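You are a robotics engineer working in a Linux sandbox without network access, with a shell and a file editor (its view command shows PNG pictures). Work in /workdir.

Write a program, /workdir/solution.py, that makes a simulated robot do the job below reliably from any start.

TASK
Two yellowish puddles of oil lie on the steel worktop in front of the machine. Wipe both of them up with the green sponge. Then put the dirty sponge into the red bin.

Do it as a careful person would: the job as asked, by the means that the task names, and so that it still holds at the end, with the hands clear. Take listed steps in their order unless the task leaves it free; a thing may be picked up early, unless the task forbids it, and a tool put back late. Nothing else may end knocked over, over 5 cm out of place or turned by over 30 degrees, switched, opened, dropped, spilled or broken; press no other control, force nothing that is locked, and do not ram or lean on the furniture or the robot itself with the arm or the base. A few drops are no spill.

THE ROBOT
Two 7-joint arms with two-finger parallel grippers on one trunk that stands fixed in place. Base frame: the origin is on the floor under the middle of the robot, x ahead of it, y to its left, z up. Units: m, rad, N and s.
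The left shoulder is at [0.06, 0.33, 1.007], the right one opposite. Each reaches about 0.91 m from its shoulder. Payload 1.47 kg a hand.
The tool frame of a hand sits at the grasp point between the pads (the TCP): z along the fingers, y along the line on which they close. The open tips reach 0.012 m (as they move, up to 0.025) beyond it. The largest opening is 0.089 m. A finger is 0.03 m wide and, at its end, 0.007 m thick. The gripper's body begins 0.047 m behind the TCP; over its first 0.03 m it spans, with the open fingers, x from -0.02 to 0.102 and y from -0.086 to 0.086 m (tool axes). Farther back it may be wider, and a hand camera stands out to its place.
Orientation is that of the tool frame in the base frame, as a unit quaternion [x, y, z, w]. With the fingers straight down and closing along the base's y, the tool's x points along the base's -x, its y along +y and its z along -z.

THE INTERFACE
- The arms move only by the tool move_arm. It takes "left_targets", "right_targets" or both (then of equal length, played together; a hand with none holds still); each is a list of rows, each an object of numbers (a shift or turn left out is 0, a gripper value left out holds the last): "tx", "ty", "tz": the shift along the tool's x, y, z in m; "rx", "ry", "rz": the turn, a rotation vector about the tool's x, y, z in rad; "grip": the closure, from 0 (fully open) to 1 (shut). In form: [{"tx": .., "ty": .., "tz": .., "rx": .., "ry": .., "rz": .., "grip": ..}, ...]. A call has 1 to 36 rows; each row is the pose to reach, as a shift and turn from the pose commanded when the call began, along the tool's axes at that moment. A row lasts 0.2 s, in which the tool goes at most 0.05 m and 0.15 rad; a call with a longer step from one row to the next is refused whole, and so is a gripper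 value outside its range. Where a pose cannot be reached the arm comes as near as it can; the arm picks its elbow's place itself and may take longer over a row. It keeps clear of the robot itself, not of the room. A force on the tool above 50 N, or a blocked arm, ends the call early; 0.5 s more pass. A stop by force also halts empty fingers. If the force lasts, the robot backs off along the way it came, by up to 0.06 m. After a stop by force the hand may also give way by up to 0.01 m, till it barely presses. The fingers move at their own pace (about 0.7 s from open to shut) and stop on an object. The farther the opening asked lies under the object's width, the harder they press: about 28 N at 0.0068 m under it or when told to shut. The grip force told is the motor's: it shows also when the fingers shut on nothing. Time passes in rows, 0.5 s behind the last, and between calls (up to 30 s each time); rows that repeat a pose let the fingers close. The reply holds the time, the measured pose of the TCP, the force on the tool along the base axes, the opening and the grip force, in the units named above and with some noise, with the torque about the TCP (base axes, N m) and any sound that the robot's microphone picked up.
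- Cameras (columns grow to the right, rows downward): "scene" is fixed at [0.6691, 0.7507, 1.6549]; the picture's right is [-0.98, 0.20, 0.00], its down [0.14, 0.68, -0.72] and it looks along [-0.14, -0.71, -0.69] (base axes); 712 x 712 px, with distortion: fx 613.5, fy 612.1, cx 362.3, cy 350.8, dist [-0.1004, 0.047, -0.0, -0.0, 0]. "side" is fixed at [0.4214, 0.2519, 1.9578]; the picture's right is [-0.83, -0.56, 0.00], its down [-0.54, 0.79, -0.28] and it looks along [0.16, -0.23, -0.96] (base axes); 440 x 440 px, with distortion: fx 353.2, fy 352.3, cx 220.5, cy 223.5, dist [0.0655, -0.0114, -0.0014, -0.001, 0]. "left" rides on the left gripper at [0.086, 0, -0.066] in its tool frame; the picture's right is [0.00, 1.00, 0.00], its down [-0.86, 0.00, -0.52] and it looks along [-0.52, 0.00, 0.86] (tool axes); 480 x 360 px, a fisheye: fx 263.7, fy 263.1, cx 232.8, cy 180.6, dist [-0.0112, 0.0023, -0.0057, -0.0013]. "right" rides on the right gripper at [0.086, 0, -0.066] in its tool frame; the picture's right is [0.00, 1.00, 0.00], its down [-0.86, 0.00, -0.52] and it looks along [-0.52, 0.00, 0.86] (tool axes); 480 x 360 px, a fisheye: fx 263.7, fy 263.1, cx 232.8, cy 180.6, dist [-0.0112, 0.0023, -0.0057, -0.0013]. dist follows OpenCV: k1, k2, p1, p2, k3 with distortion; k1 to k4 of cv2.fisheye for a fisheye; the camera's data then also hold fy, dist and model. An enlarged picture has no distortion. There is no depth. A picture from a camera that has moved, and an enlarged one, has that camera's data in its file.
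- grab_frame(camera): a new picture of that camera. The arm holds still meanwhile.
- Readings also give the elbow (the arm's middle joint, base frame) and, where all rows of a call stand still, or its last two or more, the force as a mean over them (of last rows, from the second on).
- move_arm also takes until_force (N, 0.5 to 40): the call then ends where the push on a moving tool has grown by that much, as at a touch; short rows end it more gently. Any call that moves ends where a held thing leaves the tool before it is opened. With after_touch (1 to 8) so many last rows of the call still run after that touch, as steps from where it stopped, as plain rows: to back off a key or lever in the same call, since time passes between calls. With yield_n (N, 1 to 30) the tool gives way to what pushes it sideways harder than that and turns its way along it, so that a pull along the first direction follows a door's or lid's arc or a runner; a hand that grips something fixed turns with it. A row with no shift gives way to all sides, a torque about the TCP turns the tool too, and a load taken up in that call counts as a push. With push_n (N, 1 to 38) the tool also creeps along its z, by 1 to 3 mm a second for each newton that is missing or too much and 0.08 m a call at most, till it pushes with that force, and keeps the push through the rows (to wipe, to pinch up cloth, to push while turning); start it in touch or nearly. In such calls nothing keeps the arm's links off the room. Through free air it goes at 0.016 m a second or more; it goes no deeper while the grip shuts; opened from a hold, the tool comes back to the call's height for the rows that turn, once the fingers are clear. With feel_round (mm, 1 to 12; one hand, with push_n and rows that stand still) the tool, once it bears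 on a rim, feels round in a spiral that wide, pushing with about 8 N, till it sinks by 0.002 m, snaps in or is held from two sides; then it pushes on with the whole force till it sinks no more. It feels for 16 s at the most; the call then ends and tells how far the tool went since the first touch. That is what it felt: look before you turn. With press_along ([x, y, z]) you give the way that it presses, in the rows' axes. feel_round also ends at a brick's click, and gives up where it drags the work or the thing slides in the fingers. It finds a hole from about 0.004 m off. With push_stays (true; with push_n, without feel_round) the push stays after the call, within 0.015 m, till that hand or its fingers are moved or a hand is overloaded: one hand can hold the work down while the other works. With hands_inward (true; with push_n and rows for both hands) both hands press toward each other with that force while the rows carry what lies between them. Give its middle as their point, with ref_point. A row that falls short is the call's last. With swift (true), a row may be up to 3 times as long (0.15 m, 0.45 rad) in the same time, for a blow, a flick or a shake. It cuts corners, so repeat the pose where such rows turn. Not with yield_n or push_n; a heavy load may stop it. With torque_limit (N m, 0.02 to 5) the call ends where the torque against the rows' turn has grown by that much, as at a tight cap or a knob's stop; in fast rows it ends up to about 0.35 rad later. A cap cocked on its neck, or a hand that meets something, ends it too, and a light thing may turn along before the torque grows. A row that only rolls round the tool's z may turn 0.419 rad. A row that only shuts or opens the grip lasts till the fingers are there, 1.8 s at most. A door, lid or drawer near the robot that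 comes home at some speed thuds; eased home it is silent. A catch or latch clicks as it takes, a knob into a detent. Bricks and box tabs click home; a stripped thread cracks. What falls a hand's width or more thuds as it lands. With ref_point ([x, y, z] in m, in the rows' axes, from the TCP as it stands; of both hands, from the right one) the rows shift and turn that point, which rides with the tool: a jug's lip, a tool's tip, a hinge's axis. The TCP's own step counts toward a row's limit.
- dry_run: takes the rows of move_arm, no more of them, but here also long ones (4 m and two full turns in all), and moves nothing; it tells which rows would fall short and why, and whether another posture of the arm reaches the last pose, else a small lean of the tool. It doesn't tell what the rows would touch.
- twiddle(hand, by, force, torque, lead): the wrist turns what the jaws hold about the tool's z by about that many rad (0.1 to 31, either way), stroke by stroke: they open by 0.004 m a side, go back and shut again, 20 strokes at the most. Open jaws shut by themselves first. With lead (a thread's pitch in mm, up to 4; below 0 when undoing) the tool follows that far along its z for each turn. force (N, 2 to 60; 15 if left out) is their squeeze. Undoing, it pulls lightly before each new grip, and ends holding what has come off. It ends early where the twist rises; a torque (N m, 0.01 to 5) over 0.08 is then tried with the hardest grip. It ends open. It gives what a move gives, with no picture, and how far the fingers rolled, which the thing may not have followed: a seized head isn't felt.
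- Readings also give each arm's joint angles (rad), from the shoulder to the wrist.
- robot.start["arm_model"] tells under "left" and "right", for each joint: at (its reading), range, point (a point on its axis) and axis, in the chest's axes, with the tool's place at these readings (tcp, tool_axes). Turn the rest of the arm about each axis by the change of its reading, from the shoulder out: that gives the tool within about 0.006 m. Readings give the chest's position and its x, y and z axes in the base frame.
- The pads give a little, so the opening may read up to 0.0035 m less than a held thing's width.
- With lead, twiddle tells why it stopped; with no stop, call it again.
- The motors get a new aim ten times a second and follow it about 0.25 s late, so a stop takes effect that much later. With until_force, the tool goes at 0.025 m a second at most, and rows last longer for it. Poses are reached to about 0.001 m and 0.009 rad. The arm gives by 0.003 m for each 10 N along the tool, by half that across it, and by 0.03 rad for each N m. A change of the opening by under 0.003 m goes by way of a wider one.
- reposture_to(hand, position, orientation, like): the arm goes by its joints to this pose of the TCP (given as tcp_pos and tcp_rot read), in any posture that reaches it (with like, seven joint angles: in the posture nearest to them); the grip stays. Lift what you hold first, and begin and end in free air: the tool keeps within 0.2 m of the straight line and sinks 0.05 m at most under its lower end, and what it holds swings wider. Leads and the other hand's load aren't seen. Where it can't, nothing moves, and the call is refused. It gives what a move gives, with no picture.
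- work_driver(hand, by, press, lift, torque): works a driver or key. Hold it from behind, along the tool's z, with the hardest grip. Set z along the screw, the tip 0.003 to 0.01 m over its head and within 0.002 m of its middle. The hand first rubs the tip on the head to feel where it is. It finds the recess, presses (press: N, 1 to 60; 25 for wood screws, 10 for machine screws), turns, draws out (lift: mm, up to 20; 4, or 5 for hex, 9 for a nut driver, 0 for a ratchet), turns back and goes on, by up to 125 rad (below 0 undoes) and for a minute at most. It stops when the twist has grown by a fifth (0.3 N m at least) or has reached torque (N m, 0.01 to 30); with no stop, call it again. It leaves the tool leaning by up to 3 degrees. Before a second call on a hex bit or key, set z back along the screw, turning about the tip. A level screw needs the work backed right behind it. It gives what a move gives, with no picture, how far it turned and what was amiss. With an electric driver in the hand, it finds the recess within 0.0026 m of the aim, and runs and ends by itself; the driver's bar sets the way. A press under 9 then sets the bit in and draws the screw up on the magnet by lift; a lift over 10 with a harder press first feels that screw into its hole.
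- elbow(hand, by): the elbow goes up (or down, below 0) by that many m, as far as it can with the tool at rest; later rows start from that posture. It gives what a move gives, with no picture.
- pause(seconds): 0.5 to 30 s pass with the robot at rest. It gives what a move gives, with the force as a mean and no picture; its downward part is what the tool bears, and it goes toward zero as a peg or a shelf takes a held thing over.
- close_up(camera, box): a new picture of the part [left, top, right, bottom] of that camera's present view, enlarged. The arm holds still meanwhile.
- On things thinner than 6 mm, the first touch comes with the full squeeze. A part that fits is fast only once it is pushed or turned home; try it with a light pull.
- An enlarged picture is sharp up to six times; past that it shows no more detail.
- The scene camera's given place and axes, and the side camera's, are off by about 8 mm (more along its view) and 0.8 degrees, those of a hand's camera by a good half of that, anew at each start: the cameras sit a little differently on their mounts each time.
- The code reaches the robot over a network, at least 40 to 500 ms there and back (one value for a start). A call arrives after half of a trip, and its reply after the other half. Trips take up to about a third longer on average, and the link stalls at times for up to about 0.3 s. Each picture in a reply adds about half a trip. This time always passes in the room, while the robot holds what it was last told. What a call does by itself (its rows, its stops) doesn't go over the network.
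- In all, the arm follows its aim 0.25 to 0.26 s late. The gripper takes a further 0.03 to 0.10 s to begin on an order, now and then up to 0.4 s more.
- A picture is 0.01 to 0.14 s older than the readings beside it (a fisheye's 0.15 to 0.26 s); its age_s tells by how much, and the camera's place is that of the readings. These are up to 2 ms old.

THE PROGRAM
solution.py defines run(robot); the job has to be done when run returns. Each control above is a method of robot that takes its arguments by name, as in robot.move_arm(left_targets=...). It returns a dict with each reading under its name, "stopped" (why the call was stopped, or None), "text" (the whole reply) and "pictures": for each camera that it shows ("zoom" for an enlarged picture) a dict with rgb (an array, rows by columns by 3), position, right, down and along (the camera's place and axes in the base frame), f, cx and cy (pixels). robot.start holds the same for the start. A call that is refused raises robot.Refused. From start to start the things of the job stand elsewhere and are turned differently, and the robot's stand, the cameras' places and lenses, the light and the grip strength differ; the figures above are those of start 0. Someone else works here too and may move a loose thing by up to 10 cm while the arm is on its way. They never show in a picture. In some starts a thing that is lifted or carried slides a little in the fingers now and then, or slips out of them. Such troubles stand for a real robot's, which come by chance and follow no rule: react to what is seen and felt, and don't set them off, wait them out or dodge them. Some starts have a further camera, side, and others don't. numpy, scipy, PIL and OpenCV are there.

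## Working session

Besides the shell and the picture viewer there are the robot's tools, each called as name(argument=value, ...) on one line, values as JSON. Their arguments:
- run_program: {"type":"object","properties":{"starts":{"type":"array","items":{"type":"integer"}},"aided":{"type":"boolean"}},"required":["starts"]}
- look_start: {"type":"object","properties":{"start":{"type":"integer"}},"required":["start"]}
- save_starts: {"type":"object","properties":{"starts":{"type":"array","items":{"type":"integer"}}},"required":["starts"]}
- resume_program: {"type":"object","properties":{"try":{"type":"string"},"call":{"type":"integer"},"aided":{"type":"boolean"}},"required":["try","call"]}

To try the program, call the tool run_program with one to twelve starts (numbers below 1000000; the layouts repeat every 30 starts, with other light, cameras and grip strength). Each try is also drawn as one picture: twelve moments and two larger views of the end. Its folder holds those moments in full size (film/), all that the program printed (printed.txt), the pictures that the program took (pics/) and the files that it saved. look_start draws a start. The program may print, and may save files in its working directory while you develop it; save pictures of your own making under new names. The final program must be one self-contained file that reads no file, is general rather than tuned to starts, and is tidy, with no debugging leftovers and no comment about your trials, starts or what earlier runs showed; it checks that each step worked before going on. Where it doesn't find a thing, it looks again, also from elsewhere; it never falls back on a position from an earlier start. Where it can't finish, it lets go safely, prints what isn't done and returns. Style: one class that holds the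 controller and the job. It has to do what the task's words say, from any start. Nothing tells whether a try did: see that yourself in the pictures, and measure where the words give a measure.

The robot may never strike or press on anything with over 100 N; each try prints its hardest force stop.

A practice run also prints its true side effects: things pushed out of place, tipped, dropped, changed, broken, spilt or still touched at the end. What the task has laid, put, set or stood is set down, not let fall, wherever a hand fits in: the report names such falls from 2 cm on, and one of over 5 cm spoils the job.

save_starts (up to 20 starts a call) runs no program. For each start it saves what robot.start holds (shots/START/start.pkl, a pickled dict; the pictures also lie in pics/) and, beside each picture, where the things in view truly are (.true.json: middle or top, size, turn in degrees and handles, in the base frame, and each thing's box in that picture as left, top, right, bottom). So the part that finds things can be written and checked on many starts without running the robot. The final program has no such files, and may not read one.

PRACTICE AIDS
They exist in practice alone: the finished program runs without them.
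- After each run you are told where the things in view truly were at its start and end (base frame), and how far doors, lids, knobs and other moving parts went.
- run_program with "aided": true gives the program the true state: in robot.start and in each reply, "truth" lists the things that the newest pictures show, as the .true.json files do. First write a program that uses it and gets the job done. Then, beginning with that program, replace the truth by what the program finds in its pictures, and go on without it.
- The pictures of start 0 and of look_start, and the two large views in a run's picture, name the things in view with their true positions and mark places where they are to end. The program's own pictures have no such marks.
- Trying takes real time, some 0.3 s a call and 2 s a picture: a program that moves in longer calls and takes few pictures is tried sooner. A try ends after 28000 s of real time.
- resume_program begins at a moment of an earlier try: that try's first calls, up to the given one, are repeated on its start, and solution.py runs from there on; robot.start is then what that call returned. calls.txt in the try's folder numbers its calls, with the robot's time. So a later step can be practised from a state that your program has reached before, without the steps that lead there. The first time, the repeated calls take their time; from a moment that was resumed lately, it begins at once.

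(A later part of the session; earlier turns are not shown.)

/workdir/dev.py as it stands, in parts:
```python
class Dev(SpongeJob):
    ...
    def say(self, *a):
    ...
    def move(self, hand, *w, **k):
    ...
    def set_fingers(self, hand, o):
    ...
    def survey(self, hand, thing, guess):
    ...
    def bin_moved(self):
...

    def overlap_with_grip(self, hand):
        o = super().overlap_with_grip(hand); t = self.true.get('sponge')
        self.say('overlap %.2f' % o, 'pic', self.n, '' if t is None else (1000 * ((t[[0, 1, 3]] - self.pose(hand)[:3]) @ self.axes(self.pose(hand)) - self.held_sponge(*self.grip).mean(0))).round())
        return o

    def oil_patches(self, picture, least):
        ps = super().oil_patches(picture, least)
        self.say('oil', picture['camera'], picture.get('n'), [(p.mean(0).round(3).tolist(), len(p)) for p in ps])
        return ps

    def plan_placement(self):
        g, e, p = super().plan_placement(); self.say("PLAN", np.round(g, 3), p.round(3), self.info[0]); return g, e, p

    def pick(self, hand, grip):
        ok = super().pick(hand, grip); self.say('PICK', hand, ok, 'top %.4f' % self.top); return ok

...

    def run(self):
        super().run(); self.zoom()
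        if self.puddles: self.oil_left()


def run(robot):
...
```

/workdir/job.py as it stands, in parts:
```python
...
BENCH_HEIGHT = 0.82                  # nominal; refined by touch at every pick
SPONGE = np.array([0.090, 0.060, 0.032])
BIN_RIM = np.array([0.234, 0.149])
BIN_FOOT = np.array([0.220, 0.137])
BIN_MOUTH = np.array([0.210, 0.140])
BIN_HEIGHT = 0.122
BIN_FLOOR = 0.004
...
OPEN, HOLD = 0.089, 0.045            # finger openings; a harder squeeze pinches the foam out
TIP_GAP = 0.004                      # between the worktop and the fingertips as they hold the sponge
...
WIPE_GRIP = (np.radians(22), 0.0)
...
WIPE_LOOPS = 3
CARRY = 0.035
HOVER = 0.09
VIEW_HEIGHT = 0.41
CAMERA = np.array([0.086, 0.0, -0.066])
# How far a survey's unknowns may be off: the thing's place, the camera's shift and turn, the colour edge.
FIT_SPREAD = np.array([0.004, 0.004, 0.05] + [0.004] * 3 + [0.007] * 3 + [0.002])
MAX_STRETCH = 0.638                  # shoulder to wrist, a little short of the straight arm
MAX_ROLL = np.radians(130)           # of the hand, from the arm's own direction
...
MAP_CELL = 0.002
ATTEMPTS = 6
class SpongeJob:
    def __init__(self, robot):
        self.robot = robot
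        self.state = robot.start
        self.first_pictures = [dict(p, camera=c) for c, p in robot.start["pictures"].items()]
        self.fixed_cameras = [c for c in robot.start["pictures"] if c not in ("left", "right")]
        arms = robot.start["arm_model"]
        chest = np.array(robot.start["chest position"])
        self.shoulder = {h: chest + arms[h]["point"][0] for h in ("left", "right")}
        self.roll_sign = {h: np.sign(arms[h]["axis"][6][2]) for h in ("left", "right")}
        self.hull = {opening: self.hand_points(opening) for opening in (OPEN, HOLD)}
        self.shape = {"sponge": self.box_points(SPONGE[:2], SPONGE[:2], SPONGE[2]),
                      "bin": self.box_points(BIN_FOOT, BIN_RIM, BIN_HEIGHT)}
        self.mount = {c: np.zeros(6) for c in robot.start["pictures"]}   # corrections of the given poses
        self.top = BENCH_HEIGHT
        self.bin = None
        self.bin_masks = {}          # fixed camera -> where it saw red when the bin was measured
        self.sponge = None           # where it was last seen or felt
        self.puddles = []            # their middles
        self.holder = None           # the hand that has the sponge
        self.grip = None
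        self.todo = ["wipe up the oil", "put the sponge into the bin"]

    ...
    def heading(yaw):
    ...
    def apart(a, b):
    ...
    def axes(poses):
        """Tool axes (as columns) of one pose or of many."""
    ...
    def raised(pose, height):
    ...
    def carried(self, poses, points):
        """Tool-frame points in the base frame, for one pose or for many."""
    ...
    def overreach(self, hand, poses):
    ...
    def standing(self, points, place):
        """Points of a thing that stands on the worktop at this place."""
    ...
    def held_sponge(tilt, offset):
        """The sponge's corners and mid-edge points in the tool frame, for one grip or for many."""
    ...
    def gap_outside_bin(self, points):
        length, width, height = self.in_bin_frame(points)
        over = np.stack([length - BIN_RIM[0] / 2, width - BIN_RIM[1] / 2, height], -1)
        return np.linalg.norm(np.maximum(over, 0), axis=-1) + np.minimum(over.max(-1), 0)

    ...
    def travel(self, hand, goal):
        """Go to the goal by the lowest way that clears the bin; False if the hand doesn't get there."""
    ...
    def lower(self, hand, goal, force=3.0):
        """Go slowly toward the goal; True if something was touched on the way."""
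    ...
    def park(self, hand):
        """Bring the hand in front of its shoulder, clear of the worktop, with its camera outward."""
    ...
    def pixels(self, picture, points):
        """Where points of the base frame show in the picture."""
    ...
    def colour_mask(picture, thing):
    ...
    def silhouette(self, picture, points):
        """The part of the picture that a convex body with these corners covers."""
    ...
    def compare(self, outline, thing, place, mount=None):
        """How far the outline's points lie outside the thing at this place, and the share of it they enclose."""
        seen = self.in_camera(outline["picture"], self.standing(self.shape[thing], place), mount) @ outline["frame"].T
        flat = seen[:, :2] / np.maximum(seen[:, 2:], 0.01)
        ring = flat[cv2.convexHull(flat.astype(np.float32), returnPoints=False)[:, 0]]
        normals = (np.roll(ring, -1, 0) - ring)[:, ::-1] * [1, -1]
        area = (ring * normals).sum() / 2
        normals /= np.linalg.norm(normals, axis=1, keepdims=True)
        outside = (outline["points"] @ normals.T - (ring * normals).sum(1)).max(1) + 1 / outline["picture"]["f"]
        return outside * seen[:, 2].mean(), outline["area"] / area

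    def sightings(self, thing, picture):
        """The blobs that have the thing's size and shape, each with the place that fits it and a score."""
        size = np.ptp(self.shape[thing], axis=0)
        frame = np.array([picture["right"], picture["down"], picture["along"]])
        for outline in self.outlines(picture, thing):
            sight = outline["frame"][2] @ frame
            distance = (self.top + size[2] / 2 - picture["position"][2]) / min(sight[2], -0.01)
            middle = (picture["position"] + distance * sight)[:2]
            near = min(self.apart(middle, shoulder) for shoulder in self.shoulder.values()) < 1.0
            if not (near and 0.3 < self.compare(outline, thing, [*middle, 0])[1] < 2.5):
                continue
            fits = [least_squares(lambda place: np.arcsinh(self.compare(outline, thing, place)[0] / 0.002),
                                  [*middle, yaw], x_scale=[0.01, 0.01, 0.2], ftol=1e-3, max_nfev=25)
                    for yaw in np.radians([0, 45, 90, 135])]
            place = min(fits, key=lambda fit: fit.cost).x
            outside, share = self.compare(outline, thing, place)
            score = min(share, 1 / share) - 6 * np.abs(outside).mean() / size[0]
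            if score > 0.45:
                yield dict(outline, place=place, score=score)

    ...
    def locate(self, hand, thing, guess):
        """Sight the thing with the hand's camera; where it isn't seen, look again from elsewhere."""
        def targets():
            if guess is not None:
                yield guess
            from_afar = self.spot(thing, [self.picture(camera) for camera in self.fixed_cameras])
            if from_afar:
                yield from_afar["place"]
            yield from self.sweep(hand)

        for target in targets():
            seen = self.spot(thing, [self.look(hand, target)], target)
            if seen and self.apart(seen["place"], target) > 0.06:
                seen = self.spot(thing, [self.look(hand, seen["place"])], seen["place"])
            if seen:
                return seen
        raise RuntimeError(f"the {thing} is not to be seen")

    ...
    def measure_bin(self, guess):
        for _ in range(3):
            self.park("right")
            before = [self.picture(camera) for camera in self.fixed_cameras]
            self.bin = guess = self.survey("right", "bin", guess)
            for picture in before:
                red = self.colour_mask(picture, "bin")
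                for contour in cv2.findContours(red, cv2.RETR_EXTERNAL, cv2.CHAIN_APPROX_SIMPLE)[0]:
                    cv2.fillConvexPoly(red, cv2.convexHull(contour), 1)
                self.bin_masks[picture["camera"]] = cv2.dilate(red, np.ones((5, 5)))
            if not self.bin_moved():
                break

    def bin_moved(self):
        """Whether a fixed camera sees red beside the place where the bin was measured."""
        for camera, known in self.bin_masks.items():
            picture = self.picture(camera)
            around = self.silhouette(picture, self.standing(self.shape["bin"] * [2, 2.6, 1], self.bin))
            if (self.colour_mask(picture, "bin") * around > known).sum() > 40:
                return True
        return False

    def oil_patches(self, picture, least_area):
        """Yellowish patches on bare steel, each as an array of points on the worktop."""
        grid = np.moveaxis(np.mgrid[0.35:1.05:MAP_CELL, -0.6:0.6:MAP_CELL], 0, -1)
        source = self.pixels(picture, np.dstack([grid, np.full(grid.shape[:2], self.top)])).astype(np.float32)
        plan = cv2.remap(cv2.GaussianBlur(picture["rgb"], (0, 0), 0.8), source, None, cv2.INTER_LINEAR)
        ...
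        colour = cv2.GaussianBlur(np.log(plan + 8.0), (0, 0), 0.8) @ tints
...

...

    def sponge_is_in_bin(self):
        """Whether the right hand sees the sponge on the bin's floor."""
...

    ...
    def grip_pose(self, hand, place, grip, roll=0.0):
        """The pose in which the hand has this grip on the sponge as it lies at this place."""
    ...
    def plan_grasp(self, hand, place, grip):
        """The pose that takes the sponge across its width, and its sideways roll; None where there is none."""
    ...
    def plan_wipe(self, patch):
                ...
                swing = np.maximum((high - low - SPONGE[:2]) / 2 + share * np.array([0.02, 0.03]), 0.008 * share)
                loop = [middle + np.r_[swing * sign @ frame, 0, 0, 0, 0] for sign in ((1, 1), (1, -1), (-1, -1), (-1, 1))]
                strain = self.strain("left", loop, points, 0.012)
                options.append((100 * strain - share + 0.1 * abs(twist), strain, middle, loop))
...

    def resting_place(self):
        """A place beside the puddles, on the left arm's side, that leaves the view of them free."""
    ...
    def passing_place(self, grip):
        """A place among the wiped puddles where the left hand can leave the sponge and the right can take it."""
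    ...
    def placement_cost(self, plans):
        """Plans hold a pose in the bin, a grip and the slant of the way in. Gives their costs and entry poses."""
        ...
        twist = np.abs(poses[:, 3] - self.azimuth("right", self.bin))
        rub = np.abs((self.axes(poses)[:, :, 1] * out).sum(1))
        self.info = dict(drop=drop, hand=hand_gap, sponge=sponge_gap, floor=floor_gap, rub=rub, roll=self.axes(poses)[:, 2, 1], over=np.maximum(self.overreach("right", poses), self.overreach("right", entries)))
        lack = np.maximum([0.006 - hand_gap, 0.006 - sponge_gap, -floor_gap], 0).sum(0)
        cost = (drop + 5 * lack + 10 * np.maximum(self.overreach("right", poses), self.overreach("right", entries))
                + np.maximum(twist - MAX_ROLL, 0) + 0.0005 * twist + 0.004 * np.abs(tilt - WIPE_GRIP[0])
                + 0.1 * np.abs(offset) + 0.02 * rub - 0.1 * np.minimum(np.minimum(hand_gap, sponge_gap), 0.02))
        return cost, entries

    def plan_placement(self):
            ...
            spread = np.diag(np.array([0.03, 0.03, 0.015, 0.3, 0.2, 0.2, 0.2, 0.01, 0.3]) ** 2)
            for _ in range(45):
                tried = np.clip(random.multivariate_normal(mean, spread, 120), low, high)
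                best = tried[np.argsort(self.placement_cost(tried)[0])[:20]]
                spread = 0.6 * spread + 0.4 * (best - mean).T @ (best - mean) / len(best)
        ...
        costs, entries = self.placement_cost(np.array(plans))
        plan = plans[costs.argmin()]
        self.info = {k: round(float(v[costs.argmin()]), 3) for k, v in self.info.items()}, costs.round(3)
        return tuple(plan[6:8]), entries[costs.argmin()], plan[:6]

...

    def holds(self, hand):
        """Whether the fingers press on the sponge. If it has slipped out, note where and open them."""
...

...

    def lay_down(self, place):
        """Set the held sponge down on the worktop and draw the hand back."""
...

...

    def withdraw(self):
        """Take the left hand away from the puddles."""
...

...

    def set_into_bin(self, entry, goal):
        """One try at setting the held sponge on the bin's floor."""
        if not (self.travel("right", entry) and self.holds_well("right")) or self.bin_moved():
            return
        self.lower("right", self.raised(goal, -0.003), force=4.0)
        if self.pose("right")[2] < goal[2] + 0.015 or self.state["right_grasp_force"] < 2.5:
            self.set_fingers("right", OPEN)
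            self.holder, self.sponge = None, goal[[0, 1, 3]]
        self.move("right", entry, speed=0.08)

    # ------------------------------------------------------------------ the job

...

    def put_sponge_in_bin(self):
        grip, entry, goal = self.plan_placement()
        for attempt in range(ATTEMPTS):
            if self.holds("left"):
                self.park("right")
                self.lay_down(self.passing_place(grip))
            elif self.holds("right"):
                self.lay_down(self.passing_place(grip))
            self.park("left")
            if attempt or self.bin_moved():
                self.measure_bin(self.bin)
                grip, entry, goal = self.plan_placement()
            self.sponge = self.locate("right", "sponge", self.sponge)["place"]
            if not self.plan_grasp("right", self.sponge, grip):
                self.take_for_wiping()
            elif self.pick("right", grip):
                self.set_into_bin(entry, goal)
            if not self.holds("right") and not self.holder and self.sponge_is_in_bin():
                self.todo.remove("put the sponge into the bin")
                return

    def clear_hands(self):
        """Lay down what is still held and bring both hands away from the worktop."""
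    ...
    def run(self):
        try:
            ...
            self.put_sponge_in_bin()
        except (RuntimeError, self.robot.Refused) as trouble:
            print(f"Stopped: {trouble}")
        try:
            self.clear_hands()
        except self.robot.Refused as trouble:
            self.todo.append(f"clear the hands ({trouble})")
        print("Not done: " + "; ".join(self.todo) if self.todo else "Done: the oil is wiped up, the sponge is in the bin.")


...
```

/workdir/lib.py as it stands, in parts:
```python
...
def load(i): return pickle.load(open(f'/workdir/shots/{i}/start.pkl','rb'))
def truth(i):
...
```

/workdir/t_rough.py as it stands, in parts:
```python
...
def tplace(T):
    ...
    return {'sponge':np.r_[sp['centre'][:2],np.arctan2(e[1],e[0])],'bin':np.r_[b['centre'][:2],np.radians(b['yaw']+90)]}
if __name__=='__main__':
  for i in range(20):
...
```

```bash
cd /workdir; cp job.py job_v2.py; python3 - <<'EOF'
import re
s=open('job.py').read()
def rep(a,b,n=1):
    global s
    assert s.count(a)==n,(a,s.count(a))
    s=s.replace(a,b)
rep("SPONGE = np.array([0.090, 0.060, 0.032])","SPONGE = np.array([0.095, 0.065, 0.032])")
rep("BIN_RIM = np.array([0.234, 0.149])","BIN_RIM = np.array([0.235, 0.151])")
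rep("BIN_HEIGHT = 0.122","BIN_HEIGHT = 0.123")
rep("""FIT_SPREAD = np.array([0.004, 0.004, 0.05] + [0.004] * 3 + [0.007] * 3 + [0.002])""",
    """FIT_SPREAD = np.array([0.004, 0.004, 0.05] + [0.004, 0.004, 0.006] + [0.009] * 3 + [0.001])""")
rep("""CARRY = 0.035
HOVER = 0.09
VIEW_HEIGHT = 0.41
CAMERA = np.array([0.086, 0.0, -0.066])
""","""LEAST_SQUEEZE = 2.5                  # grip force of fingers that have the sponge between them
CARRY = 0.035                        # height of the sponge as it is carried over the worktop
PEEK = 0.025                         # rise of the opened hand before it checks that the sponge stayed
HOVER = 0.09                         # distance of the last look before a pick
VIEW_HEIGHT = 0.41
CAMERA = np.array([0.086, 0.0, -0.066])
WORK_AREA = np.array([[0.35, -0.66], [1.05, 0.66]])
""")
rep("""        self.bin_masks = {} ""","""        self.bin_doubt = 0.0         # how far it may stand from there
        self.bin_masks = {} """)
rep("""        over = np.stack([length - BIN_RIM[0] / 2, width - BIN_RIM[1] / 2, height], -1)
""","""        over = np.stack([length, width, height], -1) - np.r_[BIN_RIM / 2 + self.bin_doubt, 0]
""")
rep("""        outside = (outline["points"] @ normals.T - (ring * normals).sum(1)).max(1) + 1 / outline["picture"]["f"]
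""","""        outside = (outline["points"] @ normals.T - (ring * normals).sum(1)).max(1) + 1.3 / outline["picture"]["f"]
""")
rep("""            near = min(self.apart(middle, shoulder) for shoulder in self.shoulder.values()) < 1.0
            if not (near and 0.3""","""            in_front = np.all((WORK_AREA[0] < middle) & (middle < WORK_AREA[1]))
            if not (in_front and 0.3""")
rep("""            self.bin = guess = self.survey("right", "bin", guess)
""","""            self.bin = guess = self.survey("right", "bin", guess)
            self.bin_doubt = 0.0
""")
rep("""> known).sum() > 40:
                return True
        return False
""","""> known).sum() > 40:
                self.bin_doubt = 0.1
        return self.bin_doubt > 0
""")
rep("""        grid = np.moveaxis(np.mgrid[0.35:1.05:MAP_CELL, -0.6:0.6:MAP_CELL], 0, -1)
""","""        grid = np.moveaxis(np.mgrid[[slice(low, high, MAP_CELL) for low, high in WORK_AREA.T]], 0, -1)
""")
rep('''    def sponge_is_in_bin(self):''','''    def sponge_is_above(self, hand, height):
        """Whether the sponge looks larger to the hand's camera than it would this high over its place."""
        picture = self.picture(hand)
        outline = self.silhouette(picture, self.standing(self.shape["sponge"] + [0, 0, height], self.sponge))
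        return self.colour_mask(picture, "sponge").sum() > outline.sum()

    def sponge_is_in_bin(self):''')
s=re.sub(r"        self\.info = .*\n","",s)
rep("lack = np.maximum([0.006 - hand_gap, 0.006 - sponge_gap, -floor_gap], 0).sum(0)","lack = np.maximum([0.006 - hand_gap, 0.004 - sponge_gap, -floor_gap], 0).sum(0)")
rep("""        cost = (drop + 5 * lack + 10 * np.maximum(self.overreach("right", poses), self.overreach("right", entries))
                + np.maximum(twist - MAX_ROLL, 0) + 0.0005 * twist + 0.004 * np.abs(tilt - WIPE_GRIP[0])
                + 0.1 * np.abs(offset) + 0.02 * rub - 0.1 * np.minimum(np.minimum(hand_gap, sponge_gap), 0.02))
        return cost, entries
""","""        too_far = np.maximum(self.overreach("right", poses), self.overreach("right", entries))
        awkward = 0.0005 * twist + 0.004 * np.abs(tilt - WIPE_GRIP[0]) + 0.1 * np.abs(offset) + 0.02 * rub
        room = np.minimum(np.minimum(hand_gap, sponge_gap), 0.02)
        return drop + 5 * lack + 10 * too_far + np.maximum(twist - MAX_ROLL, 0) + awkward - 0.1 * room, entries
""")
a=s.index("    def holds(self, hand):");b=s.index("    def pick(self, hand, grip):")
s=s[:a]+'''    def squeezes(self, hand):
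        return self.state[f"{hand}_grasp_force"] > LEAST_SQUEEZE

    def place_under(self, hand):
        """The place on the worktop under the sponge as it sits in the fingers."""
        pose = self.pose(hand)
        return np.r_[self.carried(pose, self.held_sponge(*self.grip)).mean(0)[:2], pose[3]]

    def holds(self, hand):
        """Whether the sponge is still in these fingers. If it has slipped out, note where and open them."""
        if self.holder == hand and not self.squeezes(hand):
            self.sponge = self.place_under(hand)
            if not self.sponge_is_above(hand, (self.pose(hand)[2] - self.top) / 3):
                self.set_fingers(hand, OPEN)
                self.holder = None
        return self.holder == hand

    def holds_well(self, hand):
        return self.holds(hand) and self.squeezes(hand) and self.overlap_with_grip(hand) > 0.55

'''+s[b:]
a=s.index("    def lay_down(self, place):");b=s.index("    def withdraw(self):")
s=s[:a]+'''    def let_go(self, hand, away):
        """Open the fingers and rise to this pose. Foam that hangs on a fingertip is first stripped off low down."""
        here = self.pose(hand)
        self.holder, self.sponge = None, self.place_under(hand)
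        self.set_fingers(hand, OPEN)
        for _ in range(4):
            self.move(hand, here + (away - here) * PEEK / max(away[2] - here[2], PEEK), speed=0.06)
            if not self.sponge_is_above(hand, 0.6 * PEEK):
                break
            self.lower(hand, self.raised(here, -0.04))
            low = self.raised(self.pose(hand), 0.003)
            for direction in low[3] + np.radians([0, 90, 180, 270]):
                self.lower(hand, low + np.r_[0.012 * self.heading(direction), 0, 0, 0, 0])
        self.move(hand, away, speed=0.08)

    def lay_down(self, hand, place):
        """If the hand has the sponge, set it down on the worktop at this place."""
        for _ in range(3):
            if not self.holds(hand):
                return
            self.park("left" if hand == "right" else "right")
            pose = self.grip_pose(hand, place, self.grip)
            if self.travel(hand, self.raised(pose, CARRY)) and self.holds(hand):
                self.lower(hand, self.raised(pose, -TIP_GAP), force=2.5)
                self.let_go(hand, self.raised(self.pose(hand), 0.05))
        if self.holds(hand):
            raise RuntimeError("the sponge could not be laid down")

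    def take_for_wiping(self):
        """See to it that the left hand has the sponge squarely."""
        if self.holds_well("left"):
            return
        for _ in range(ATTEMPTS):
            self.lay_down("left", self.resting_place())
            self.park("right")
            if self.mount["left"].any():
                self.sponge = self.locate("left", "sponge", self.sponge)["place"]
            else:
                self.sponge = self.survey("left", "sponge", self.sponge)
            if self.pick("left", WIPE_GRIP):
                return
        raise RuntimeError("the sponge could not be picked up")

    def take_for_bin(self, grip):
        """One try at taking the sponge with the right hand; where that hand can't get at it, the left fetches it."""
        self.sponge = self.locate("right", "sponge", self.sponge)["place"]
        if self.plan_grasp("right", self.sponge, grip):
            return self.pick("right", grip)
        self.take_for_wiping()
        return False

'''+s[b:]
a=s.index("    def set_into_bin(self, entry, goal):");b=s.index("    # ------------------------------------------------------------------ the job")
s=s[:a]+'''    def set_into_bin(self, entry, goal):
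        """One try at setting the held sponge on the bin's floor."""
        if not (self.travel("right", entry) and self.holds_well("right")) or self.bin_moved():
            return
        self.lower("right", self.raised(goal, -0.003), force=4.0)
        if self.pose("right")[2] < goal[2] + 0.015:
            self.let_go("right", entry)
        else:
            self.move("right", entry, speed=0.08)

'''+s[b:]
a=s.index("    def put_sponge_in_bin(self):");b=s.index("    def run(self):")
s=s[:a]+'''    def put_sponge_in_bin(self):
        for _ in range(ATTEMPTS):
            grip, entry, goal = self.plan_placement()
            self.lay_down("left", self.passing_place(grip))
            self.lay_down("right", self.passing_place(grip))
            self.park("left")
            if self.bin_moved():
                self.measure_bin(self.bin)
            elif self.take_for_bin(grip):
                self.set_into_bin(entry, goal)
            if not (self.holds("left") or self.holds("right")) and self.sponge_is_in_bin():
                self.todo.remove("put the sponge into the bin")
                return

    def clear_hands(self):
        """Lay down what is still held and bring both hands away from the worktop."""
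        if self.holder:
            self.lay_down(self.holder, self.passing_place(self.grip))
        self.park("right")
        self.park("left")

'''+s[b:]
rep("""        except self.robot.Refused as trouble:
            self.todo.append(f"clear the hands ({trouble})")
        print("Not done: " + "; ".join(self.todo) if self.todo else "Done: the oil is wiped up, the sponge is in the bin.")
""","""        except (RuntimeError, self.robot.Refused) as trouble:
            self.todo.append(f"clear the hands ({trouble})")
        if self.todo:
            print("Not done: " + "; ".join(self.todo))
        else:
            print("Done: the oil is wiped up and the sponge is in the bin.")
""")
open('job.py','w').write(s)
d=open('dev.py').read()
d=d.replace(", p.round(3), self.info[0]); return g, e, p",", p.round(3), 'drop %.3f' % (self.carried(p, self.held_sponge(*g))[:, 2].mean() - self.top - 0.02)); return g, e, p")
d=d.replace("    def oil_patches(","""    def sponge_is_above(self, hand, height):
        picture = self.picture(hand)
        outline = self.silhouette(picture, self.standing(self.shape["sponge"] + [0, 0, height], self.sponge))
        r = self.colour_mask(picture, "sponge").sum() / max(outline.sum(), 1)
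        self.say('ABOVE %.3f ratio %.2f' % (height, r), 'pic', self.n)
        return r > 1

    def sponge_is_in_bin(self):
        r = super().sponge_is_in_bin(); self.say('IN BIN', r); return r

    def oil_patches(""")
open('dev.py','w').write(d)
EOF
awk 'length>120{print FILENAME": "FNR": "length}' job.py; cat t_plan.py; nproc
```

```text
job.py: 551: 122
from t_rough import *
for i in range(20):
    J=job.SpongeJob(types.SimpleNamespace(start=load(i)));J.bin=tplace(truth(i))['bin'];t=time.time()
    g,e,p=J.plan_placement()
    print(i,J.bin.round(2),'al %.0f d %.3f yaw %.0f'%(np.degrees(g[0]),g[1],np.degrees(p[3])),str(J.info).replace("'",""),round(time.time()-t,1))
2
```

```bash
cd /workdir; sed -n 551p job.py; python3 - <<'EOF'
s=open('job.py').read()
a="""                loop = [middle + np.r_[swing * sign @ frame, 0, 0, 0, 0] for sign in ((1, 1), (1, -1), (-1, -1), (-1, 1))]
"""
b="""                loop = [middle + np.r_[corner @ frame, 0, 0, 0, 0]
                        for corner in swing * [(1, 1), (1, -1), (-1, -1), (-1, 1)]]
"""
assert a in s
open('job.py','w').write(s.replace(a,b))
EOF
cat > t_plan.py <<'EOF'
from t_rough import *
src=open('job.py').read().replace("        room = np.minimum(","        self.info = dict(drop=drop, hand=hand_gap, sponge=sponge_gap, floor=floor_gap, rub=rub, roll=self.axes(poses)[:, 2, 1], over=too_far)\n        room = np.minimum(").replace("        plan = plans[costs.argmin()]\n","        plan = plans[costs.argmin()]\n        self.info = {k: round(float(v[costs.argmin()]), 3) for k, v in self.info.items()}\n")
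M=types.ModuleType('M');exec(src,M.__dict__)
if __name__=='__main__':
  for i in range(20):
    J=M.SpongeJob(types.SimpleNamespace(start=load(i)));J.bin=tplace(truth(i))['bin'];t=time.time()
    g,e,p=J.plan_placement()
    print(i,J.bin.round(2),'al %.0f d %.3f yaw %.0f'%(np.degrees(g[0]),g[1],np.degrees(p[3])),str(J.info).replace("'",""),round(time.time()-t,1))
EOF
python3 t_plan.py; cat t_rough.py
```

```text
                loop = [middle + np.r_[swing * sign @ frame, 0, 0, 0, 0] for sign in ((1, 1), (1, -1), (-1, -1), (-1, 1))]
0 [ 0.76 -0.26  3.93] al 19 d -0.016 yaw -45 {drop: 0.0, hand: 0.006, sponge: 0.006, floor: 0.0, rub: 0.0, roll: -0.0, over: 0.0} 0.7
1 [ 0.83 -0.23  4.71] al 35 d 0.020 yaw 0 {drop: 0.019, hand: 0.006, sponge: 0.004, floor: 0.004, rub: 0.0, roll: -0.003, over: 0.0} 0.5
2 [ 0.86 -0.27  1.15] al 12 d -0.017 yaw 20 {drop: 0.024, hand: 0.006, sponge: 0.006, floor: 0.0, rub: 0.139, roll: -0.227, over: 0.0} 0.5
3 [ 0.85 -0.22 -0.14] al 22 d -0.000 yaw 41 {drop: 0.008, hand: 0.006, sponge: 0.005, floor: 0.0, rub: 0.044, roll: 0.241, over: 0.0} 0.5
4 [ 0.72 -0.32  3.56] al 19 d -0.016 yaw -66 {drop: 0.0, hand: 0.006, sponge: 0.006, floor: 0.0, rub: 0.0, roll: 0.0, over: 0.0} 0.5
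5 [ 0.86 -0.31  2.81] al 21 d 0.001 yaw 30 {drop: 0.007, hand: 0.006, sponge: 0.004, floor: 0.0, rub: 0.018, roll: 0.231, over: 0.0} 0.6
6 [ 0.61 -0.46  1.85] al 19 d -0.017 yaw 16 {drop: 0.0, hand: 0.006, sponge: 0.006, floor: 0.0, rub: 0.0, roll: -0.0, over: 0.0} 0.5
7 [ 0.76 -0.19 -0.28] al 19 d -0.017 yaw 74 {drop: 0.0, hand: 0.006, sponge: 0.006, floor: 0.0, rub: 0.0, roll: 0.0, over: 0.0} 0.6
8 [ 0.82 -0.18  3.32] al 18 d -0.005 yaw -40 {drop: 0.005, hand: 0.006, sponge: 0.004, floor: 0.0, rub: 0.042, roll: -0.135, over: 0.0} 0.6
9 [ 0.84 -0.27  2.91] al 19 d -0.010 yaw 37 {drop: 0.003, hand: 0.006, sponge: 0.004, floor: 0.0, rub: 0.04, roll: 0.089, over: 0.0} 0.5
10 [ 0.7  -0.25  0.35] al 19 d -0.016 yaw 110 {drop: 0.0, hand: 0.006, sponge: 0.006, floor: 0.0, rub: 0.0, roll: -0.0, over: 0.0} 0.5
11 [ 0.73 -0.35  0.68] al 19 d -0.015 yaw -51 {drop: 0.0, hand: 0.006, sponge: 0.006, floor: 0.0, rub: 0.0, roll: -0.0, over: 0.0} 0.5
12 [ 0.61 -0.33  1.87] al 19 d -0.016 yaw 17 {drop: 0.0, hand: 0.006, sponge: 0.006, floor: 0.0, rub: 0.0, roll: 0.0, over: 0.0} 0.5
13 [ 0.71 -0.18  2.64] al 18 d -0.012 yaw -81 {drop: 0.002, hand: 0.006, sponge: 0.005, floor: 0.0, rub: 0.025, roll: -0.047, over: 0.0} 0.5
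14 [ 0.65 -0.37  3.93] al 19 d -0.017 yaw -44 {drop: 0.0, hand: 0.006, sponge: 0.006, floor: 0.0, rub: 0.0, roll: -0.0, over: 0.0} 0.5
15 [ 0.61 -0.27  1.31] al 22 d 0.020 yaw 4 {drop: 0.011, hand: 0.006, sponge: 0.008, floor: 0.0, rub: 0.0, roll: 0.0, over: 0.0} 0.5
16 [ 0.56 -0.45 -1.47] al 18 d -0.012 yaw -32 {drop: 0.002, hand: 0.006, sponge: 0.005, floor: 0.0, rub: 0.026, roll: 0.046, over: 0.0} 0.5
17 [ 0.56 -0.27  1.88] al 18 d -0.012 yaw -20 {drop: 0.002, hand: 0.006, sponge: 0.005, floor: 0.0, rub: 0.03, roll: 0.047, over: 0.0} 0.5
18 [ 0.78 -0.18 -1.27] al 19 d -0.016 yaw 17 {drop: 0.0, hand: 0.006, sponge: 0.006, floor: 0.0, rub: 0.0, roll: -0.0, over: 0.0} 0.5
19 [ 0.61 -0.26  3.94] al 19 d -0.018 yaw -44 {drop: 0.0, hand: 0.007, sponge: 0.007, floor: 0.0, rub: 0.0, roll: 0.0, over: 0.0} 0.5
from lib import *
import job,time,types
def tplace(T):
    sp=T['sponge'];c=np.array(sp['corners']);e=max([c[1,:2]-c[0,:2],c[2,:2]-c[1,:2]],key=np.linalg.norm);b=T['reject bin']
    return {'sponge':np.r_[sp['centre'][:2],np.arctan2(e[1],e[0])],'bin':np.r_[b['centre'][:2],np.radians(b['yaw']+90)]}
if __name__=='__main__':
  for i in range(20):
    J=job.SpongeJob(types.SimpleNamespace(start=load(i)));T=tplace(truth(i));line=f'{i:2d}'
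    t=time.time()
    for th in J.shape:
        line+=' |'
        for p in J.first_pictures:
            for s in J.sightings(th,p):
                line+=' %s %.0f/%.2f'%(p['camera'][:2],1000*J.apart(s['place'],T[th]),s['score'])
    t1=time.time()-t;t=time.time()
    line+=' | '+' '.join(str(len(J.oil_patches(p,8e-4)))+'/'+str(len(J.oil_patches(p,3e-5))) for p in J.first_pictures)
    print(line,'t %.1f %.1f'%(t1,(time.time()-t)/2))
```

```bash
cd /workdir; python3 - <<'EOF'
s=open('job.py').read()
a="""        rub = np.abs((self.axes(poses)[:, :, 1] * out).sum(1))
"""
b="""        across = self.axes(poses)[:, :, 1]
        rub = np.abs((across * out).sum(1)) + np.abs(across[:, 2])
"""
assert a in s
open('job.py','w').write(s.replace(a,b))
EOF
python3 t_plan.py | head -10; cat > t_plan2.py <<'EOF'
from t_plan import *
J=M.SpongeJob(types.SimpleNamespace(start=load(0)))
for x,y in((.86,-.18),(.86,-.33),(.86,-.47),(.89,-.25),(.92,-.25),(.5,-.5)):
    line=''
    for yaw in range(0,180,20):
        J.bin=np.array([x,y,np.radians(yaw)]);J.plan_placement();i=J.info
        line+=' %2.0f/%1.0f/%1.0f/%1.0f'%(1000*i['drop'],1000*i['hand'],1000*i['sponge'],1000*i['over'])
    print(x,y,line)
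EOF
python3 t_plan2.py; python3 t_rough.py
```

```text
0 [ 0.76 -0.26  3.93] al 18 d -0.013 yaw 96 {drop: 0.002, hand: 0.006, sponge: 0.005, floor: 0.0, rub: 0.093, roll: 0.059, over: 0.0} 0.6
1 [ 0.83 -0.23  4.71] al 34 d 0.020 yaw 0 {drop: 0.019, hand: 0.006, sponge: 0.004, floor: 0.005, rub: 0.001, roll: -0.001, over: 0.0} 0.6
2 [ 0.86 -0.27  1.15] al 38 d 0.020 yaw -13 {drop: 0.029, hand: 0.006, sponge: 0.004, floor: 0.016, rub: 0.0, roll: -0.0, over: 0.0} 0.6
3 [ 0.85 -0.22 -0.14] al 24 d -0.010 yaw 42 {drop: 0.006, hand: 0.006, sponge: 0.005, floor: 0.0, rub: 0.28, roll: 0.179, over: 0.0} 0.6
4 [ 0.72 -0.32  3.56] al 19 d -0.016 yaw -66 {drop: 0.0, hand: 0.006, sponge: 0.006, floor: 0.0, rub: 0.0, roll: 0.0, over: 0.0} 0.6
5 [ 0.86 -0.31  2.81] al 22 d -0.007 yaw 31 {drop: 0.006, hand: 0.007, sponge: 0.005, floor: 0.001, rub: 0.27, roll: 0.179, over: 0.0} 0.6
6 [ 0.61 -0.46  1.85] al 19 d -0.016 yaw 16 {drop: 0.0, hand: 0.006, sponge: 0.006, floor: 0.0, rub: 0.0, roll: -0.0, over: 0.0} 0.6
7 [ 0.76 -0.19 -0.28] al 15 d -0.020 yaw 48 {drop: 0.002, hand: 0.006, sponge: 0.004, floor: 0.001, rub: 0.003, roll: 0.002, over: 0.0} 0.6
8 [ 0.82 -0.18  3.32] al 19 d -0.007 yaw 60 {drop: 0.004, hand: 0.006, sponge: 0.004, floor: 0.0, rub: 0.161, roll: 0.121, over: 0.0} 0.6
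9 [ 0.84 -0.27  2.91] al 19 d -0.010 yaw 38 {drop: 0.003, hand: 0.006, sponge: 0.004, floor: 0.0, rub: 0.125, roll: 0.086, over: 0.0} 0.6
0.86 -0.18   9/6/6/0  9/6/6/0  9/6/5/0 24/6/5/0 33/6/4/0 32/6/4/0 32/6/4/0 25/6/6/0  9/6/5/0
0.86 -0.33   8/6/5/0  6/6/5/0  7/6/5/0 29/6/4/0 27/6/4/0 26/6/4/0 29/6/4/0  7/6/5/0  6/6/4/0
0.86 -0.47   9/6/5/0  8/6/5/0 23/6/5/0 32/6/4/0 31/6/4/0 32/6/4/0 36/6/4/0  9/6/5/0  9/6/5/0
0.89 -0.25  24/6/5/0 29/6/5/0 36/6/6/0 46/6/5/0 40/6/4/0 40/6/4/0 41/6/4/0 42/6/5/0 28/6/5/0
0.92 -0.25  54/6/4/0 59/6/6/0 56/6/6/0 59/6/5/0 55/6/6/0 56/6/7/0 58/6/6/0 59/6/6/0 54/6/5/0
0.5 -0.5   0/6/6/0  0/6/6/0  0/6/6/0  0/6/6/0  0/6/6/0  0/6/6/0  0/6/6/0  0/6/6/0  0/6/6/0
 0 | sc 20/0.81 ri 5/0.74 le 5/0.74 si 12/0.80 | sc 27/0.95 ri 5/0.93 le 34/0.65 si 12/0.89 | 2/2 2/2 2/2 2/2 t 0.3 0.4
 1 | sc 24/0.86 ri 14/0.60 le 6/0.63 si 9/0.82 | sc 19/0.92 ri 5/0.92 si 13/0.89 | 2/2 2/2 2/2 2/2 t 0.3 0.4
 2 | sc 12/0.90 ri 2/0.79 le 5/0.76 si 13/0.82 | sc 13/0.95 ri 17/0.82 si 10/0.88 | 2/2 2/2 2/2 2/2 t 0.2 0.3
 3 | sc 45/0.87 ri 10/0.76 le 9/0.47 si 6/0.81 | sc 26/0.95 ri 6/0.91 si 18/0.84 | 2/2 2/2 2/2 2/2 t 0.2 0.3
 4 | sc 14/0.85 ri 10/0.74 si 7/0.70 | sc 12/0.90 ri 4/0.94 si 9/0.83 | 2/2 2/2 2/2 2/2 t 0.2 0.3
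 5 | sc 5/0.77 ri 8/0.61 si 9/0.68 | sc 6/0.90 ri 13/0.93 si 13/0.84 | 2/2 2/2 2/2 2/2 t 0.2 0.3
 6 | sc 13/0.82 ri 16/0.64 le 7/0.80 si 9/0.72 | sc 4/0.94 ri 4/0.96 le 8/0.61 si 12/0.94 | 2/2 1/2 2/2 2/2 t 0.2 0.3
 7 | sc 8/0.78 ri 11/0.79 le 5/0.75 si 5/0.73 | sc 4/0.95 ri 10/0.95 le 12/0.55 si 7/0.92 | 2/2 2/2 2/2 2/2 t 0.3 0.3
 8 | sc 3/0.80 ri 7/0.78 le 7/0.76 si 18/0.84 | sc 5/0.95 ri 10/0.87 si 18/0.91 | 2/2 2/2 2/2 2/2 t 0.2 0.3
 9 | sc 14/0.78 ri 4/0.56 le 2/0.73 si 6/0.68 | sc 23/0.93 ri 13/0.92 si 2/0.94 | 2/2 2/2 2/2 2/2 t 0.2 0.3
10 | sc 16/0.85 ri 2/0.79 le 13/0.78 si 20/0.76 | sc 4/0.93 ri 3/0.88 le 42/0.64 si 26/0.83 | 2/2 2/2 2/2 2/2 t 0.2 0.3
11 | sc 15/0.89 ri 10/0.64 le 13/0.75 si 11/0.70 | sc 31/0.84 ri 7/0.86 si 17/0.79 | 2/2 2/2 2/2 2/2 t 0.2 0.3
12 | sc 19/0.88 ri 4/0.74 si 9/0.71 | sc 29/0.95 ri 4/0.86 si 10/0.79 | 2/2 2/2 2/2 2/2 t 0.2 0.3
13 | sc 20/0.87 ri 8/0.64 le 980/0.56 le 1/0.70 si 12/0.77 si 1005/0.50 | sc 28/0.92 ri 4/0.91 le 10/0.71 si 18/0.78 | 2/2 2/2 2/2 2/2 t 0.3 0.3
14 | sc 10/0.84 ri 3/0.59 le 6/0.64 si 10/0.76 | sc 20/0.95 ri 4/0.94 le 5/0.92 si 12/0.93 | 2/2 2/2 2/2 2/2 t 0.2 0.3
15 | sc 10/0.89 ri 10/0.80 le 3/0.85 si 5/0.82 | sc 12/0.94 ri 3/0.94 le 4/0.87 si 8/0.92 | 2/2 2/2 2/2 2/2 t 0.2 0.3
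16 | sc 994/0.62 sc 55/0.85 ri 14/0.61 le 7/0.82 si 2/0.71 | sc 15/0.92 ri 8/0.92 si 14/0.87 | 2/3 2/2 2/2 2/2 t 0.2 0.4
17 | sc 21/0.67 ri 13/0.62 le 5/0.76 si 11/0.83 | sc 8/0.94 ri 4/0.89 le 7/0.78 si 6/0.77 | 2/2 2/2 2/2 2/2 t 0.2 0.3
18 | sc 11/0.80 ri 11/0.66 le 8/0.65 si 6/0.77 | sc 14/0.91 ri 14/0.94 si 13/0.89 | 2/2 2/2 2/2 2/2 t 0.2 0.3
19 | sc 29/0.86 ri 14/0.71 le 7/0.82 si 8/0.81 | sc 18/0.83 ri 7/0.96 le 7/0.91 si 13/0.93 | 2/2 2/2 2/2 2/2 t 0.2 0.3
```

```bash
cd /workdir; python3 mont.py m1.png 3 560 shots/13/pics/000_scene.png shots/13/pics/000_side.png shots/13/pics/000_left.png shots/16/pics/000_scene.png shots/16/pics/000_side.png shots/16/pics/000_right.png; python3 - <<'EOF'
from t_rough import *
for i in (13,16):
    J=job.SpongeJob(types.SimpleNamespace(start=load(i)))
    for p in J.first_pictures:
        for s in J.sightings('sponge',p): print(i,p['camera'],s['place'].round(2),round(s['score'],2),J.pixels(p,np.r_[s['place'][:2],.84]).round())
EOF
```

```text
13 scene [0.6  0.35 2.43] 0.87 [368. 574.]
13 right [ 0.59  0.36 -0.66] 0.64 [431. 201.]
13 left [ 0.8  -0.59  2.29] 0.56 [  5. 253.]
13 left [0.58 0.36 2.37] 0.7 [299. 213.]
13 side [0.57 0.35 2.4 ] 0.77 [306. 342.]
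13 side [ 0.74 -0.63  1.46] 0.5 [ 18. 154.]
16 scene [ 0.76 -0.57  0.03] 0.62 [393. 678.]
16 scene [0.71 0.48 0.93] 0.85 [572. 284.]
16 right [0.72 0.42 0.92] 0.61 [434. 241.]
16 left [0.73 0.42 0.92] 0.82 [152. 258.]
16 side [0.72 0.43 0.93] 0.71 [275. 321.]
```

View /workdir/m1.png

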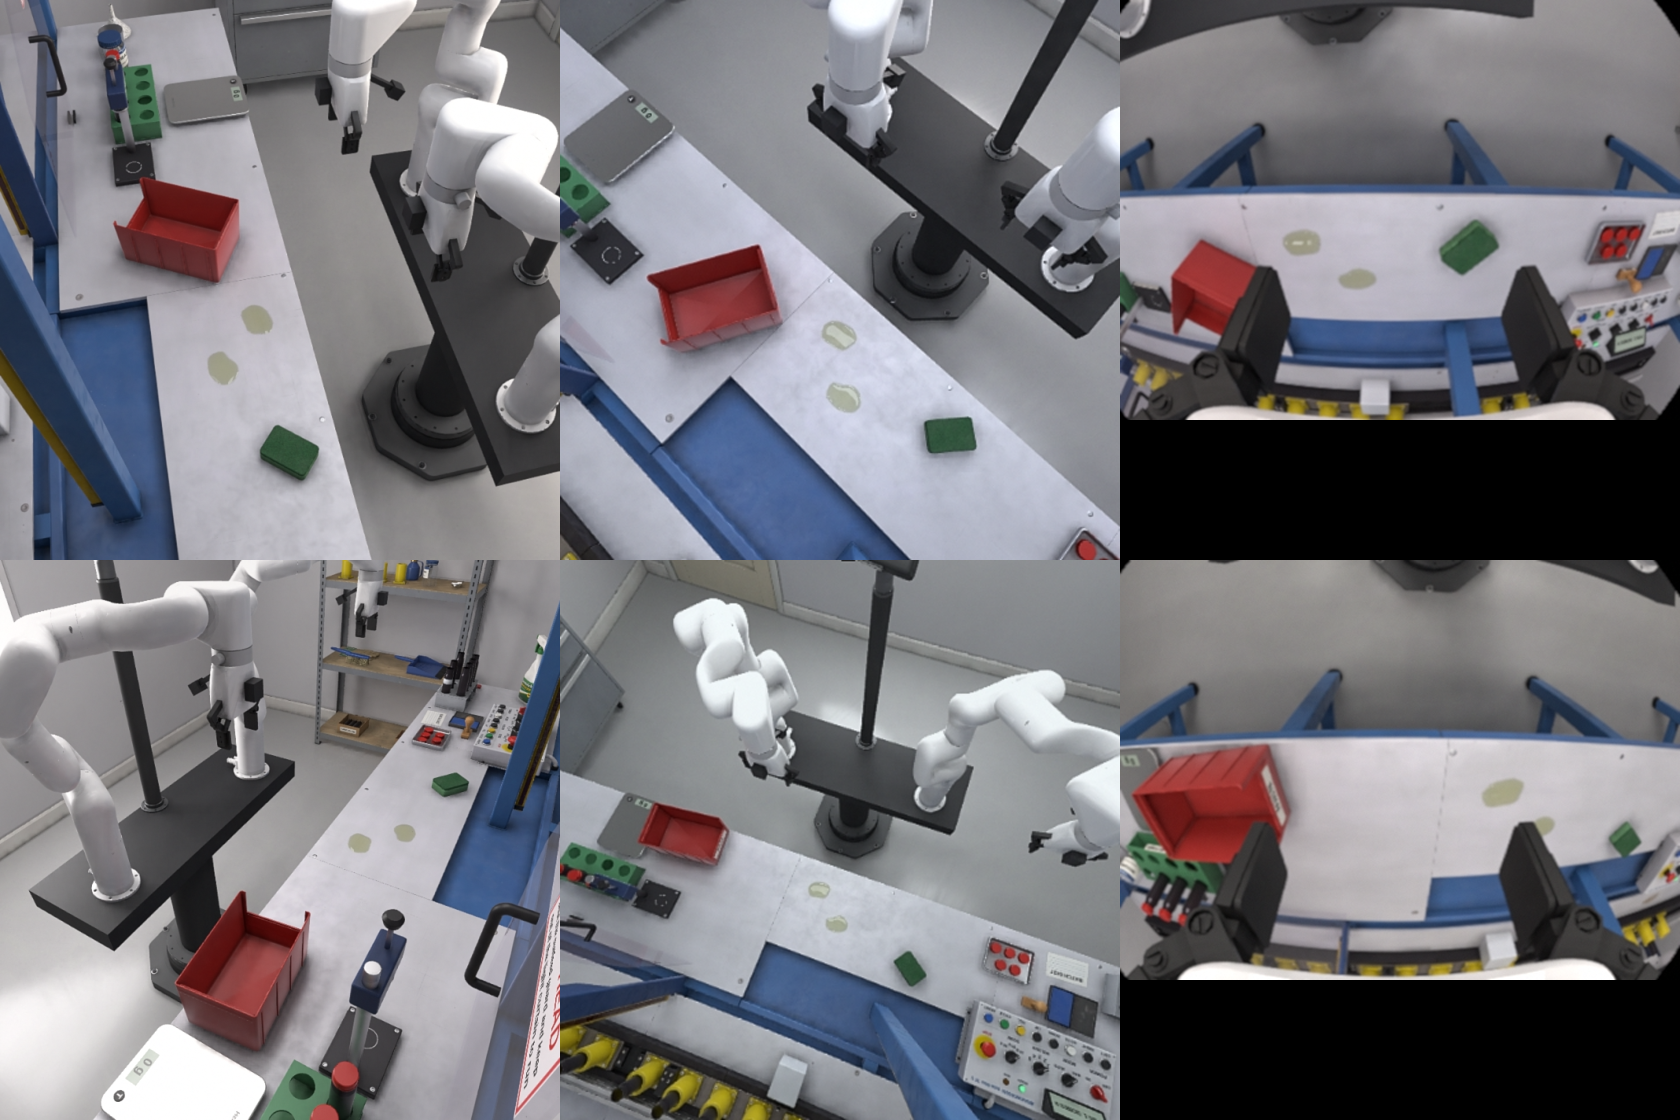

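```bash
cd /workdir; python3 - <<'EOF'
s=open('job.py').read()
def rep(a,b,n=1):
    global s
    assert s.count(a)==n,(a,s.count(a))
    s=s.replace(a,b)
a=s.index("    def overlap_with_grip(self, hand):");b=s.index("    def sponge_is_in_bin(self):")
s=s[:a]+'''    def green_at(self, hand, corners):
        """In a new picture of the hand: the part that these corners span, and the green blobs that reach into it."""
        picture = self.picture(hand)
        outline = self.silhouette(picture, corners) > 0
        _, blobs = cv2.connectedComponents(self.colour_mask(picture, "sponge"))
        return outline, np.isin(blobs, blobs[outline]) & (blobs > 0)

    def overlap_with_grip(self, hand):
        """How well the green in the hand's picture matches the sponge as it should sit in the fingers."""
        outline, green = self.green_at(hand, self.carried(self.pose(hand), self.held_sponge(*self.grip)))
        return (green & outline).sum() / (green | outline).sum()

    def sponge_is_above(self, hand, height):
        """Whether the sponge looks larger to the hand's camera than it would this high over its place."""
        outline, green = self.green_at(hand, self.standing(self.shape["sponge"] + [0, 0, height], self.sponge))
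        return green.sum() > outline.sum()

'''+s[b:]
rep("""        for target in targets():
            seen""","""        for target in targets():
            if self.apart(target, self.shoulder[hand]) > REACH + 0.15:
                continue
            seen""")
rep("""MAX_STRETCH = 0.638 ""","""REACH = 0.85                         # shoulder to sponge, over the ground
MAX_STRETCH = 0.638 """)
rep("""        self.sponge = self.locate("right", "sponge", self.sponge)["place"]
        if self.plan_grasp("right", self.sponge, grip):
            return self.pick("right", grip)
""","""        if self.apart(self.sponge, self.shoulder["right"]) < REACH:
            self.sponge = self.locate("right", "sponge", self.sponge)["place"]
            if self.plan_grasp("right", self.sponge, grip):
                return self.pick("right", grip)
""")
rep("for _ in range(45):","for _ in range(60):")
rep("random.multivariate_normal(mean, spread, 120)","random.multivariate_normal(mean, spread, 240)")
rep("self.placement_cost(tried)[0])[:20]]","self.placement_cost(tried)[0])[:36]]")
open('job.py','w').write(s)
d=open('dev.py').read()
a=d.index("    def sponge_is_above(");b=d.index("    def sponge_is_in_bin(")
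d=d[:a]+'''    def sponge_is_above(self, hand, height):
        outline, green = self.green_at(hand, self.standing(self.shape["sponge"] + [0, 0, height], self.sponge))
        r = green.sum() / max(outline.sum(), 1)
        self.say('ABOVE %.3f ratio %.2f' % (height, r), 'pic', self.n)
        return r > 1

'''+d[b:]
open('dev.py','w').write(d)
EOF
python3 t_plan.py; sed -i 's/g=G.colour_mask(p,.sponge.)/s=G.silhouette(p,G.standing(G.shape["sponge"]+[0,0,.015],place));g=G.colour_mask(p,"sponge")/' t_cling.py; python3 t_cling.py
```

```text
0 [ 0.76 -0.26  3.93] al 19 d -0.014 yaw -45 {drop: 0.0, hand: 0.006, sponge: 0.005, floor: 0.0, rub: 0.0, roll: -0.0, over: 0.0} 1.5
1 [ 0.83 -0.23  4.71] al 31 d 0.020 yaw 0 {drop: 0.019, hand: 0.006, sponge: 0.004, floor: 0.006, rub: 0.0, roll: 0.0, over: 0.0} 1.5
2 [ 0.86 -0.27  1.15] al 36 d 0.020 yaw -11 {drop: 0.028, hand: 0.006, sponge: 0.004, floor: 0.017, rub: 0.0, roll: -0.0, over: 0.0} 1.3
3 [ 0.85 -0.22 -0.14] al 24 d -0.009 yaw 42 {drop: 0.005, hand: 0.006, sponge: 0.004, floor: 0.0, rub: 0.257, roll: 0.172, over: 0.0} 1.5
4 [ 0.72 -0.32  3.56] al 19 d -0.014 yaw -66 {drop: 0.0, hand: 0.006, sponge: 0.005, floor: 0.0, rub: 0.0, roll: 0.0, over: 0.0} 1.4
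5 [ 0.86 -0.31  2.81] al 22 d -0.011 yaw 32 {drop: 0.004, hand: 0.006, sponge: 0.004, floor: 0.0, rub: 0.187, roll: 0.122, over: 0.0} 1.5
6 [ 0.61 -0.46  1.85] al 19 d -0.015 yaw 16 {drop: 0.0, hand: 0.006, sponge: 0.006, floor: 0.0, rub: 0.0, roll: 0.0, over: 0.0} 1.4
7 [ 0.76 -0.19 -0.28] al 19 d -0.015 yaw 74 {drop: 0.0, hand: 0.006, sponge: 0.006, floor: 0.0, rub: 0.0, roll: 0.0, over: 0.0} 1.5
8 [ 0.82 -0.18  3.32] al 19 d -0.009 yaw 60 {drop: 0.003, hand: 0.006, sponge: 0.004, floor: 0.0, rub: 0.144, roll: 0.106, over: 0.0} 1.3
9 [ 0.84 -0.27  2.91] al 18 d -0.010 yaw 37 {drop: 0.002, hand: 0.006, sponge: 0.004, floor: 0.0, rub: 0.101, roll: 0.072, over: 0.0} 1.4
10 [ 0.7  -0.25  0.35] al 19 d -0.015 yaw -70 {drop: 0.0, hand: 0.006, sponge: 0.005, floor: 0.0, rub: 0.0, roll: -0.0, over: 0.0} 1.3
11 [ 0.73 -0.35  0.68] al 19 d -0.014 yaw -51 {drop: 0.0, hand: 0.006, sponge: 0.005, floor: 0.0, rub: 0.0, roll: -0.0, over: 0.0} 1.4
12 [ 0.61 -0.33  1.87] al 19 d -0.014 yaw 17 {drop: 0.0, hand: 0.006, sponge: 0.005, floor: 0.0, rub: 0.0, roll: 0.0, over: 0.0} 1.3
13 [ 0.71 -0.18  2.64] al 19 d -0.015 yaw 61 {drop: 0.0, hand: 0.006, sponge: 0.005, floor: 0.0, rub: 0.0, roll: -0.0, over: 0.0} 1.5
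14 [ 0.65 -0.37  3.93] al 19 d -0.015 yaw -45 {drop: 0.0, hand: 0.006, sponge: 0.005, floor: 0.0, rub: 0.0, roll: -0.0, over: 0.0} 1.3
15 [ 0.61 -0.27  1.31] al 19 d -0.015 yaw -15 {drop: 0.0, hand: 0.006, sponge: 0.006, floor: 0.0, rub: 0.0, roll: 0.0, over: 0.0} 1.4
16 [ 0.56 -0.45 -1.47] al 19 d -0.015 yaw 6 {drop: 0.0, hand: 0.006, sponge: 0.006, floor: 0.0, rub: 0.0, roll: -0.0, over: 0.0} 1.3
17 [ 0.56 -0.27  1.88] al 19 d -0.014 yaw 18 {drop: 0.0, hand: 0.006, sponge: 0.005, floor: 0.0, rub: 0.0, roll: -0.0, over: 0.0} 1.4
18 [ 0.78 -0.18 -1.27] al 19 d -0.014 yaw 17 {drop: 0.0, hand: 0.006, sponge: 0.005, floor: 0.0, rub: 0.0, roll: -0.0, over: 0.0} 1.3
19 [ 0.61 -0.26  3.94] al 19 d -0.015 yaw -44 {drop: 0.0, hand: 0.006, sponge: 0.006, floor: 0.0, rub: 0.0, roll: 0.0, over: 0.0} 1.5
True 48 [1.   1.01 1.14 1.28 1.29] runs/010_start6/pics/168_left.png runs/010_start4/pics/211_left.png
False 176 [0.68 0.76 0.82 0.88 0.88] runs/010_start6/pics/122_left.png runs/010_start4/pics/235_left.png
```

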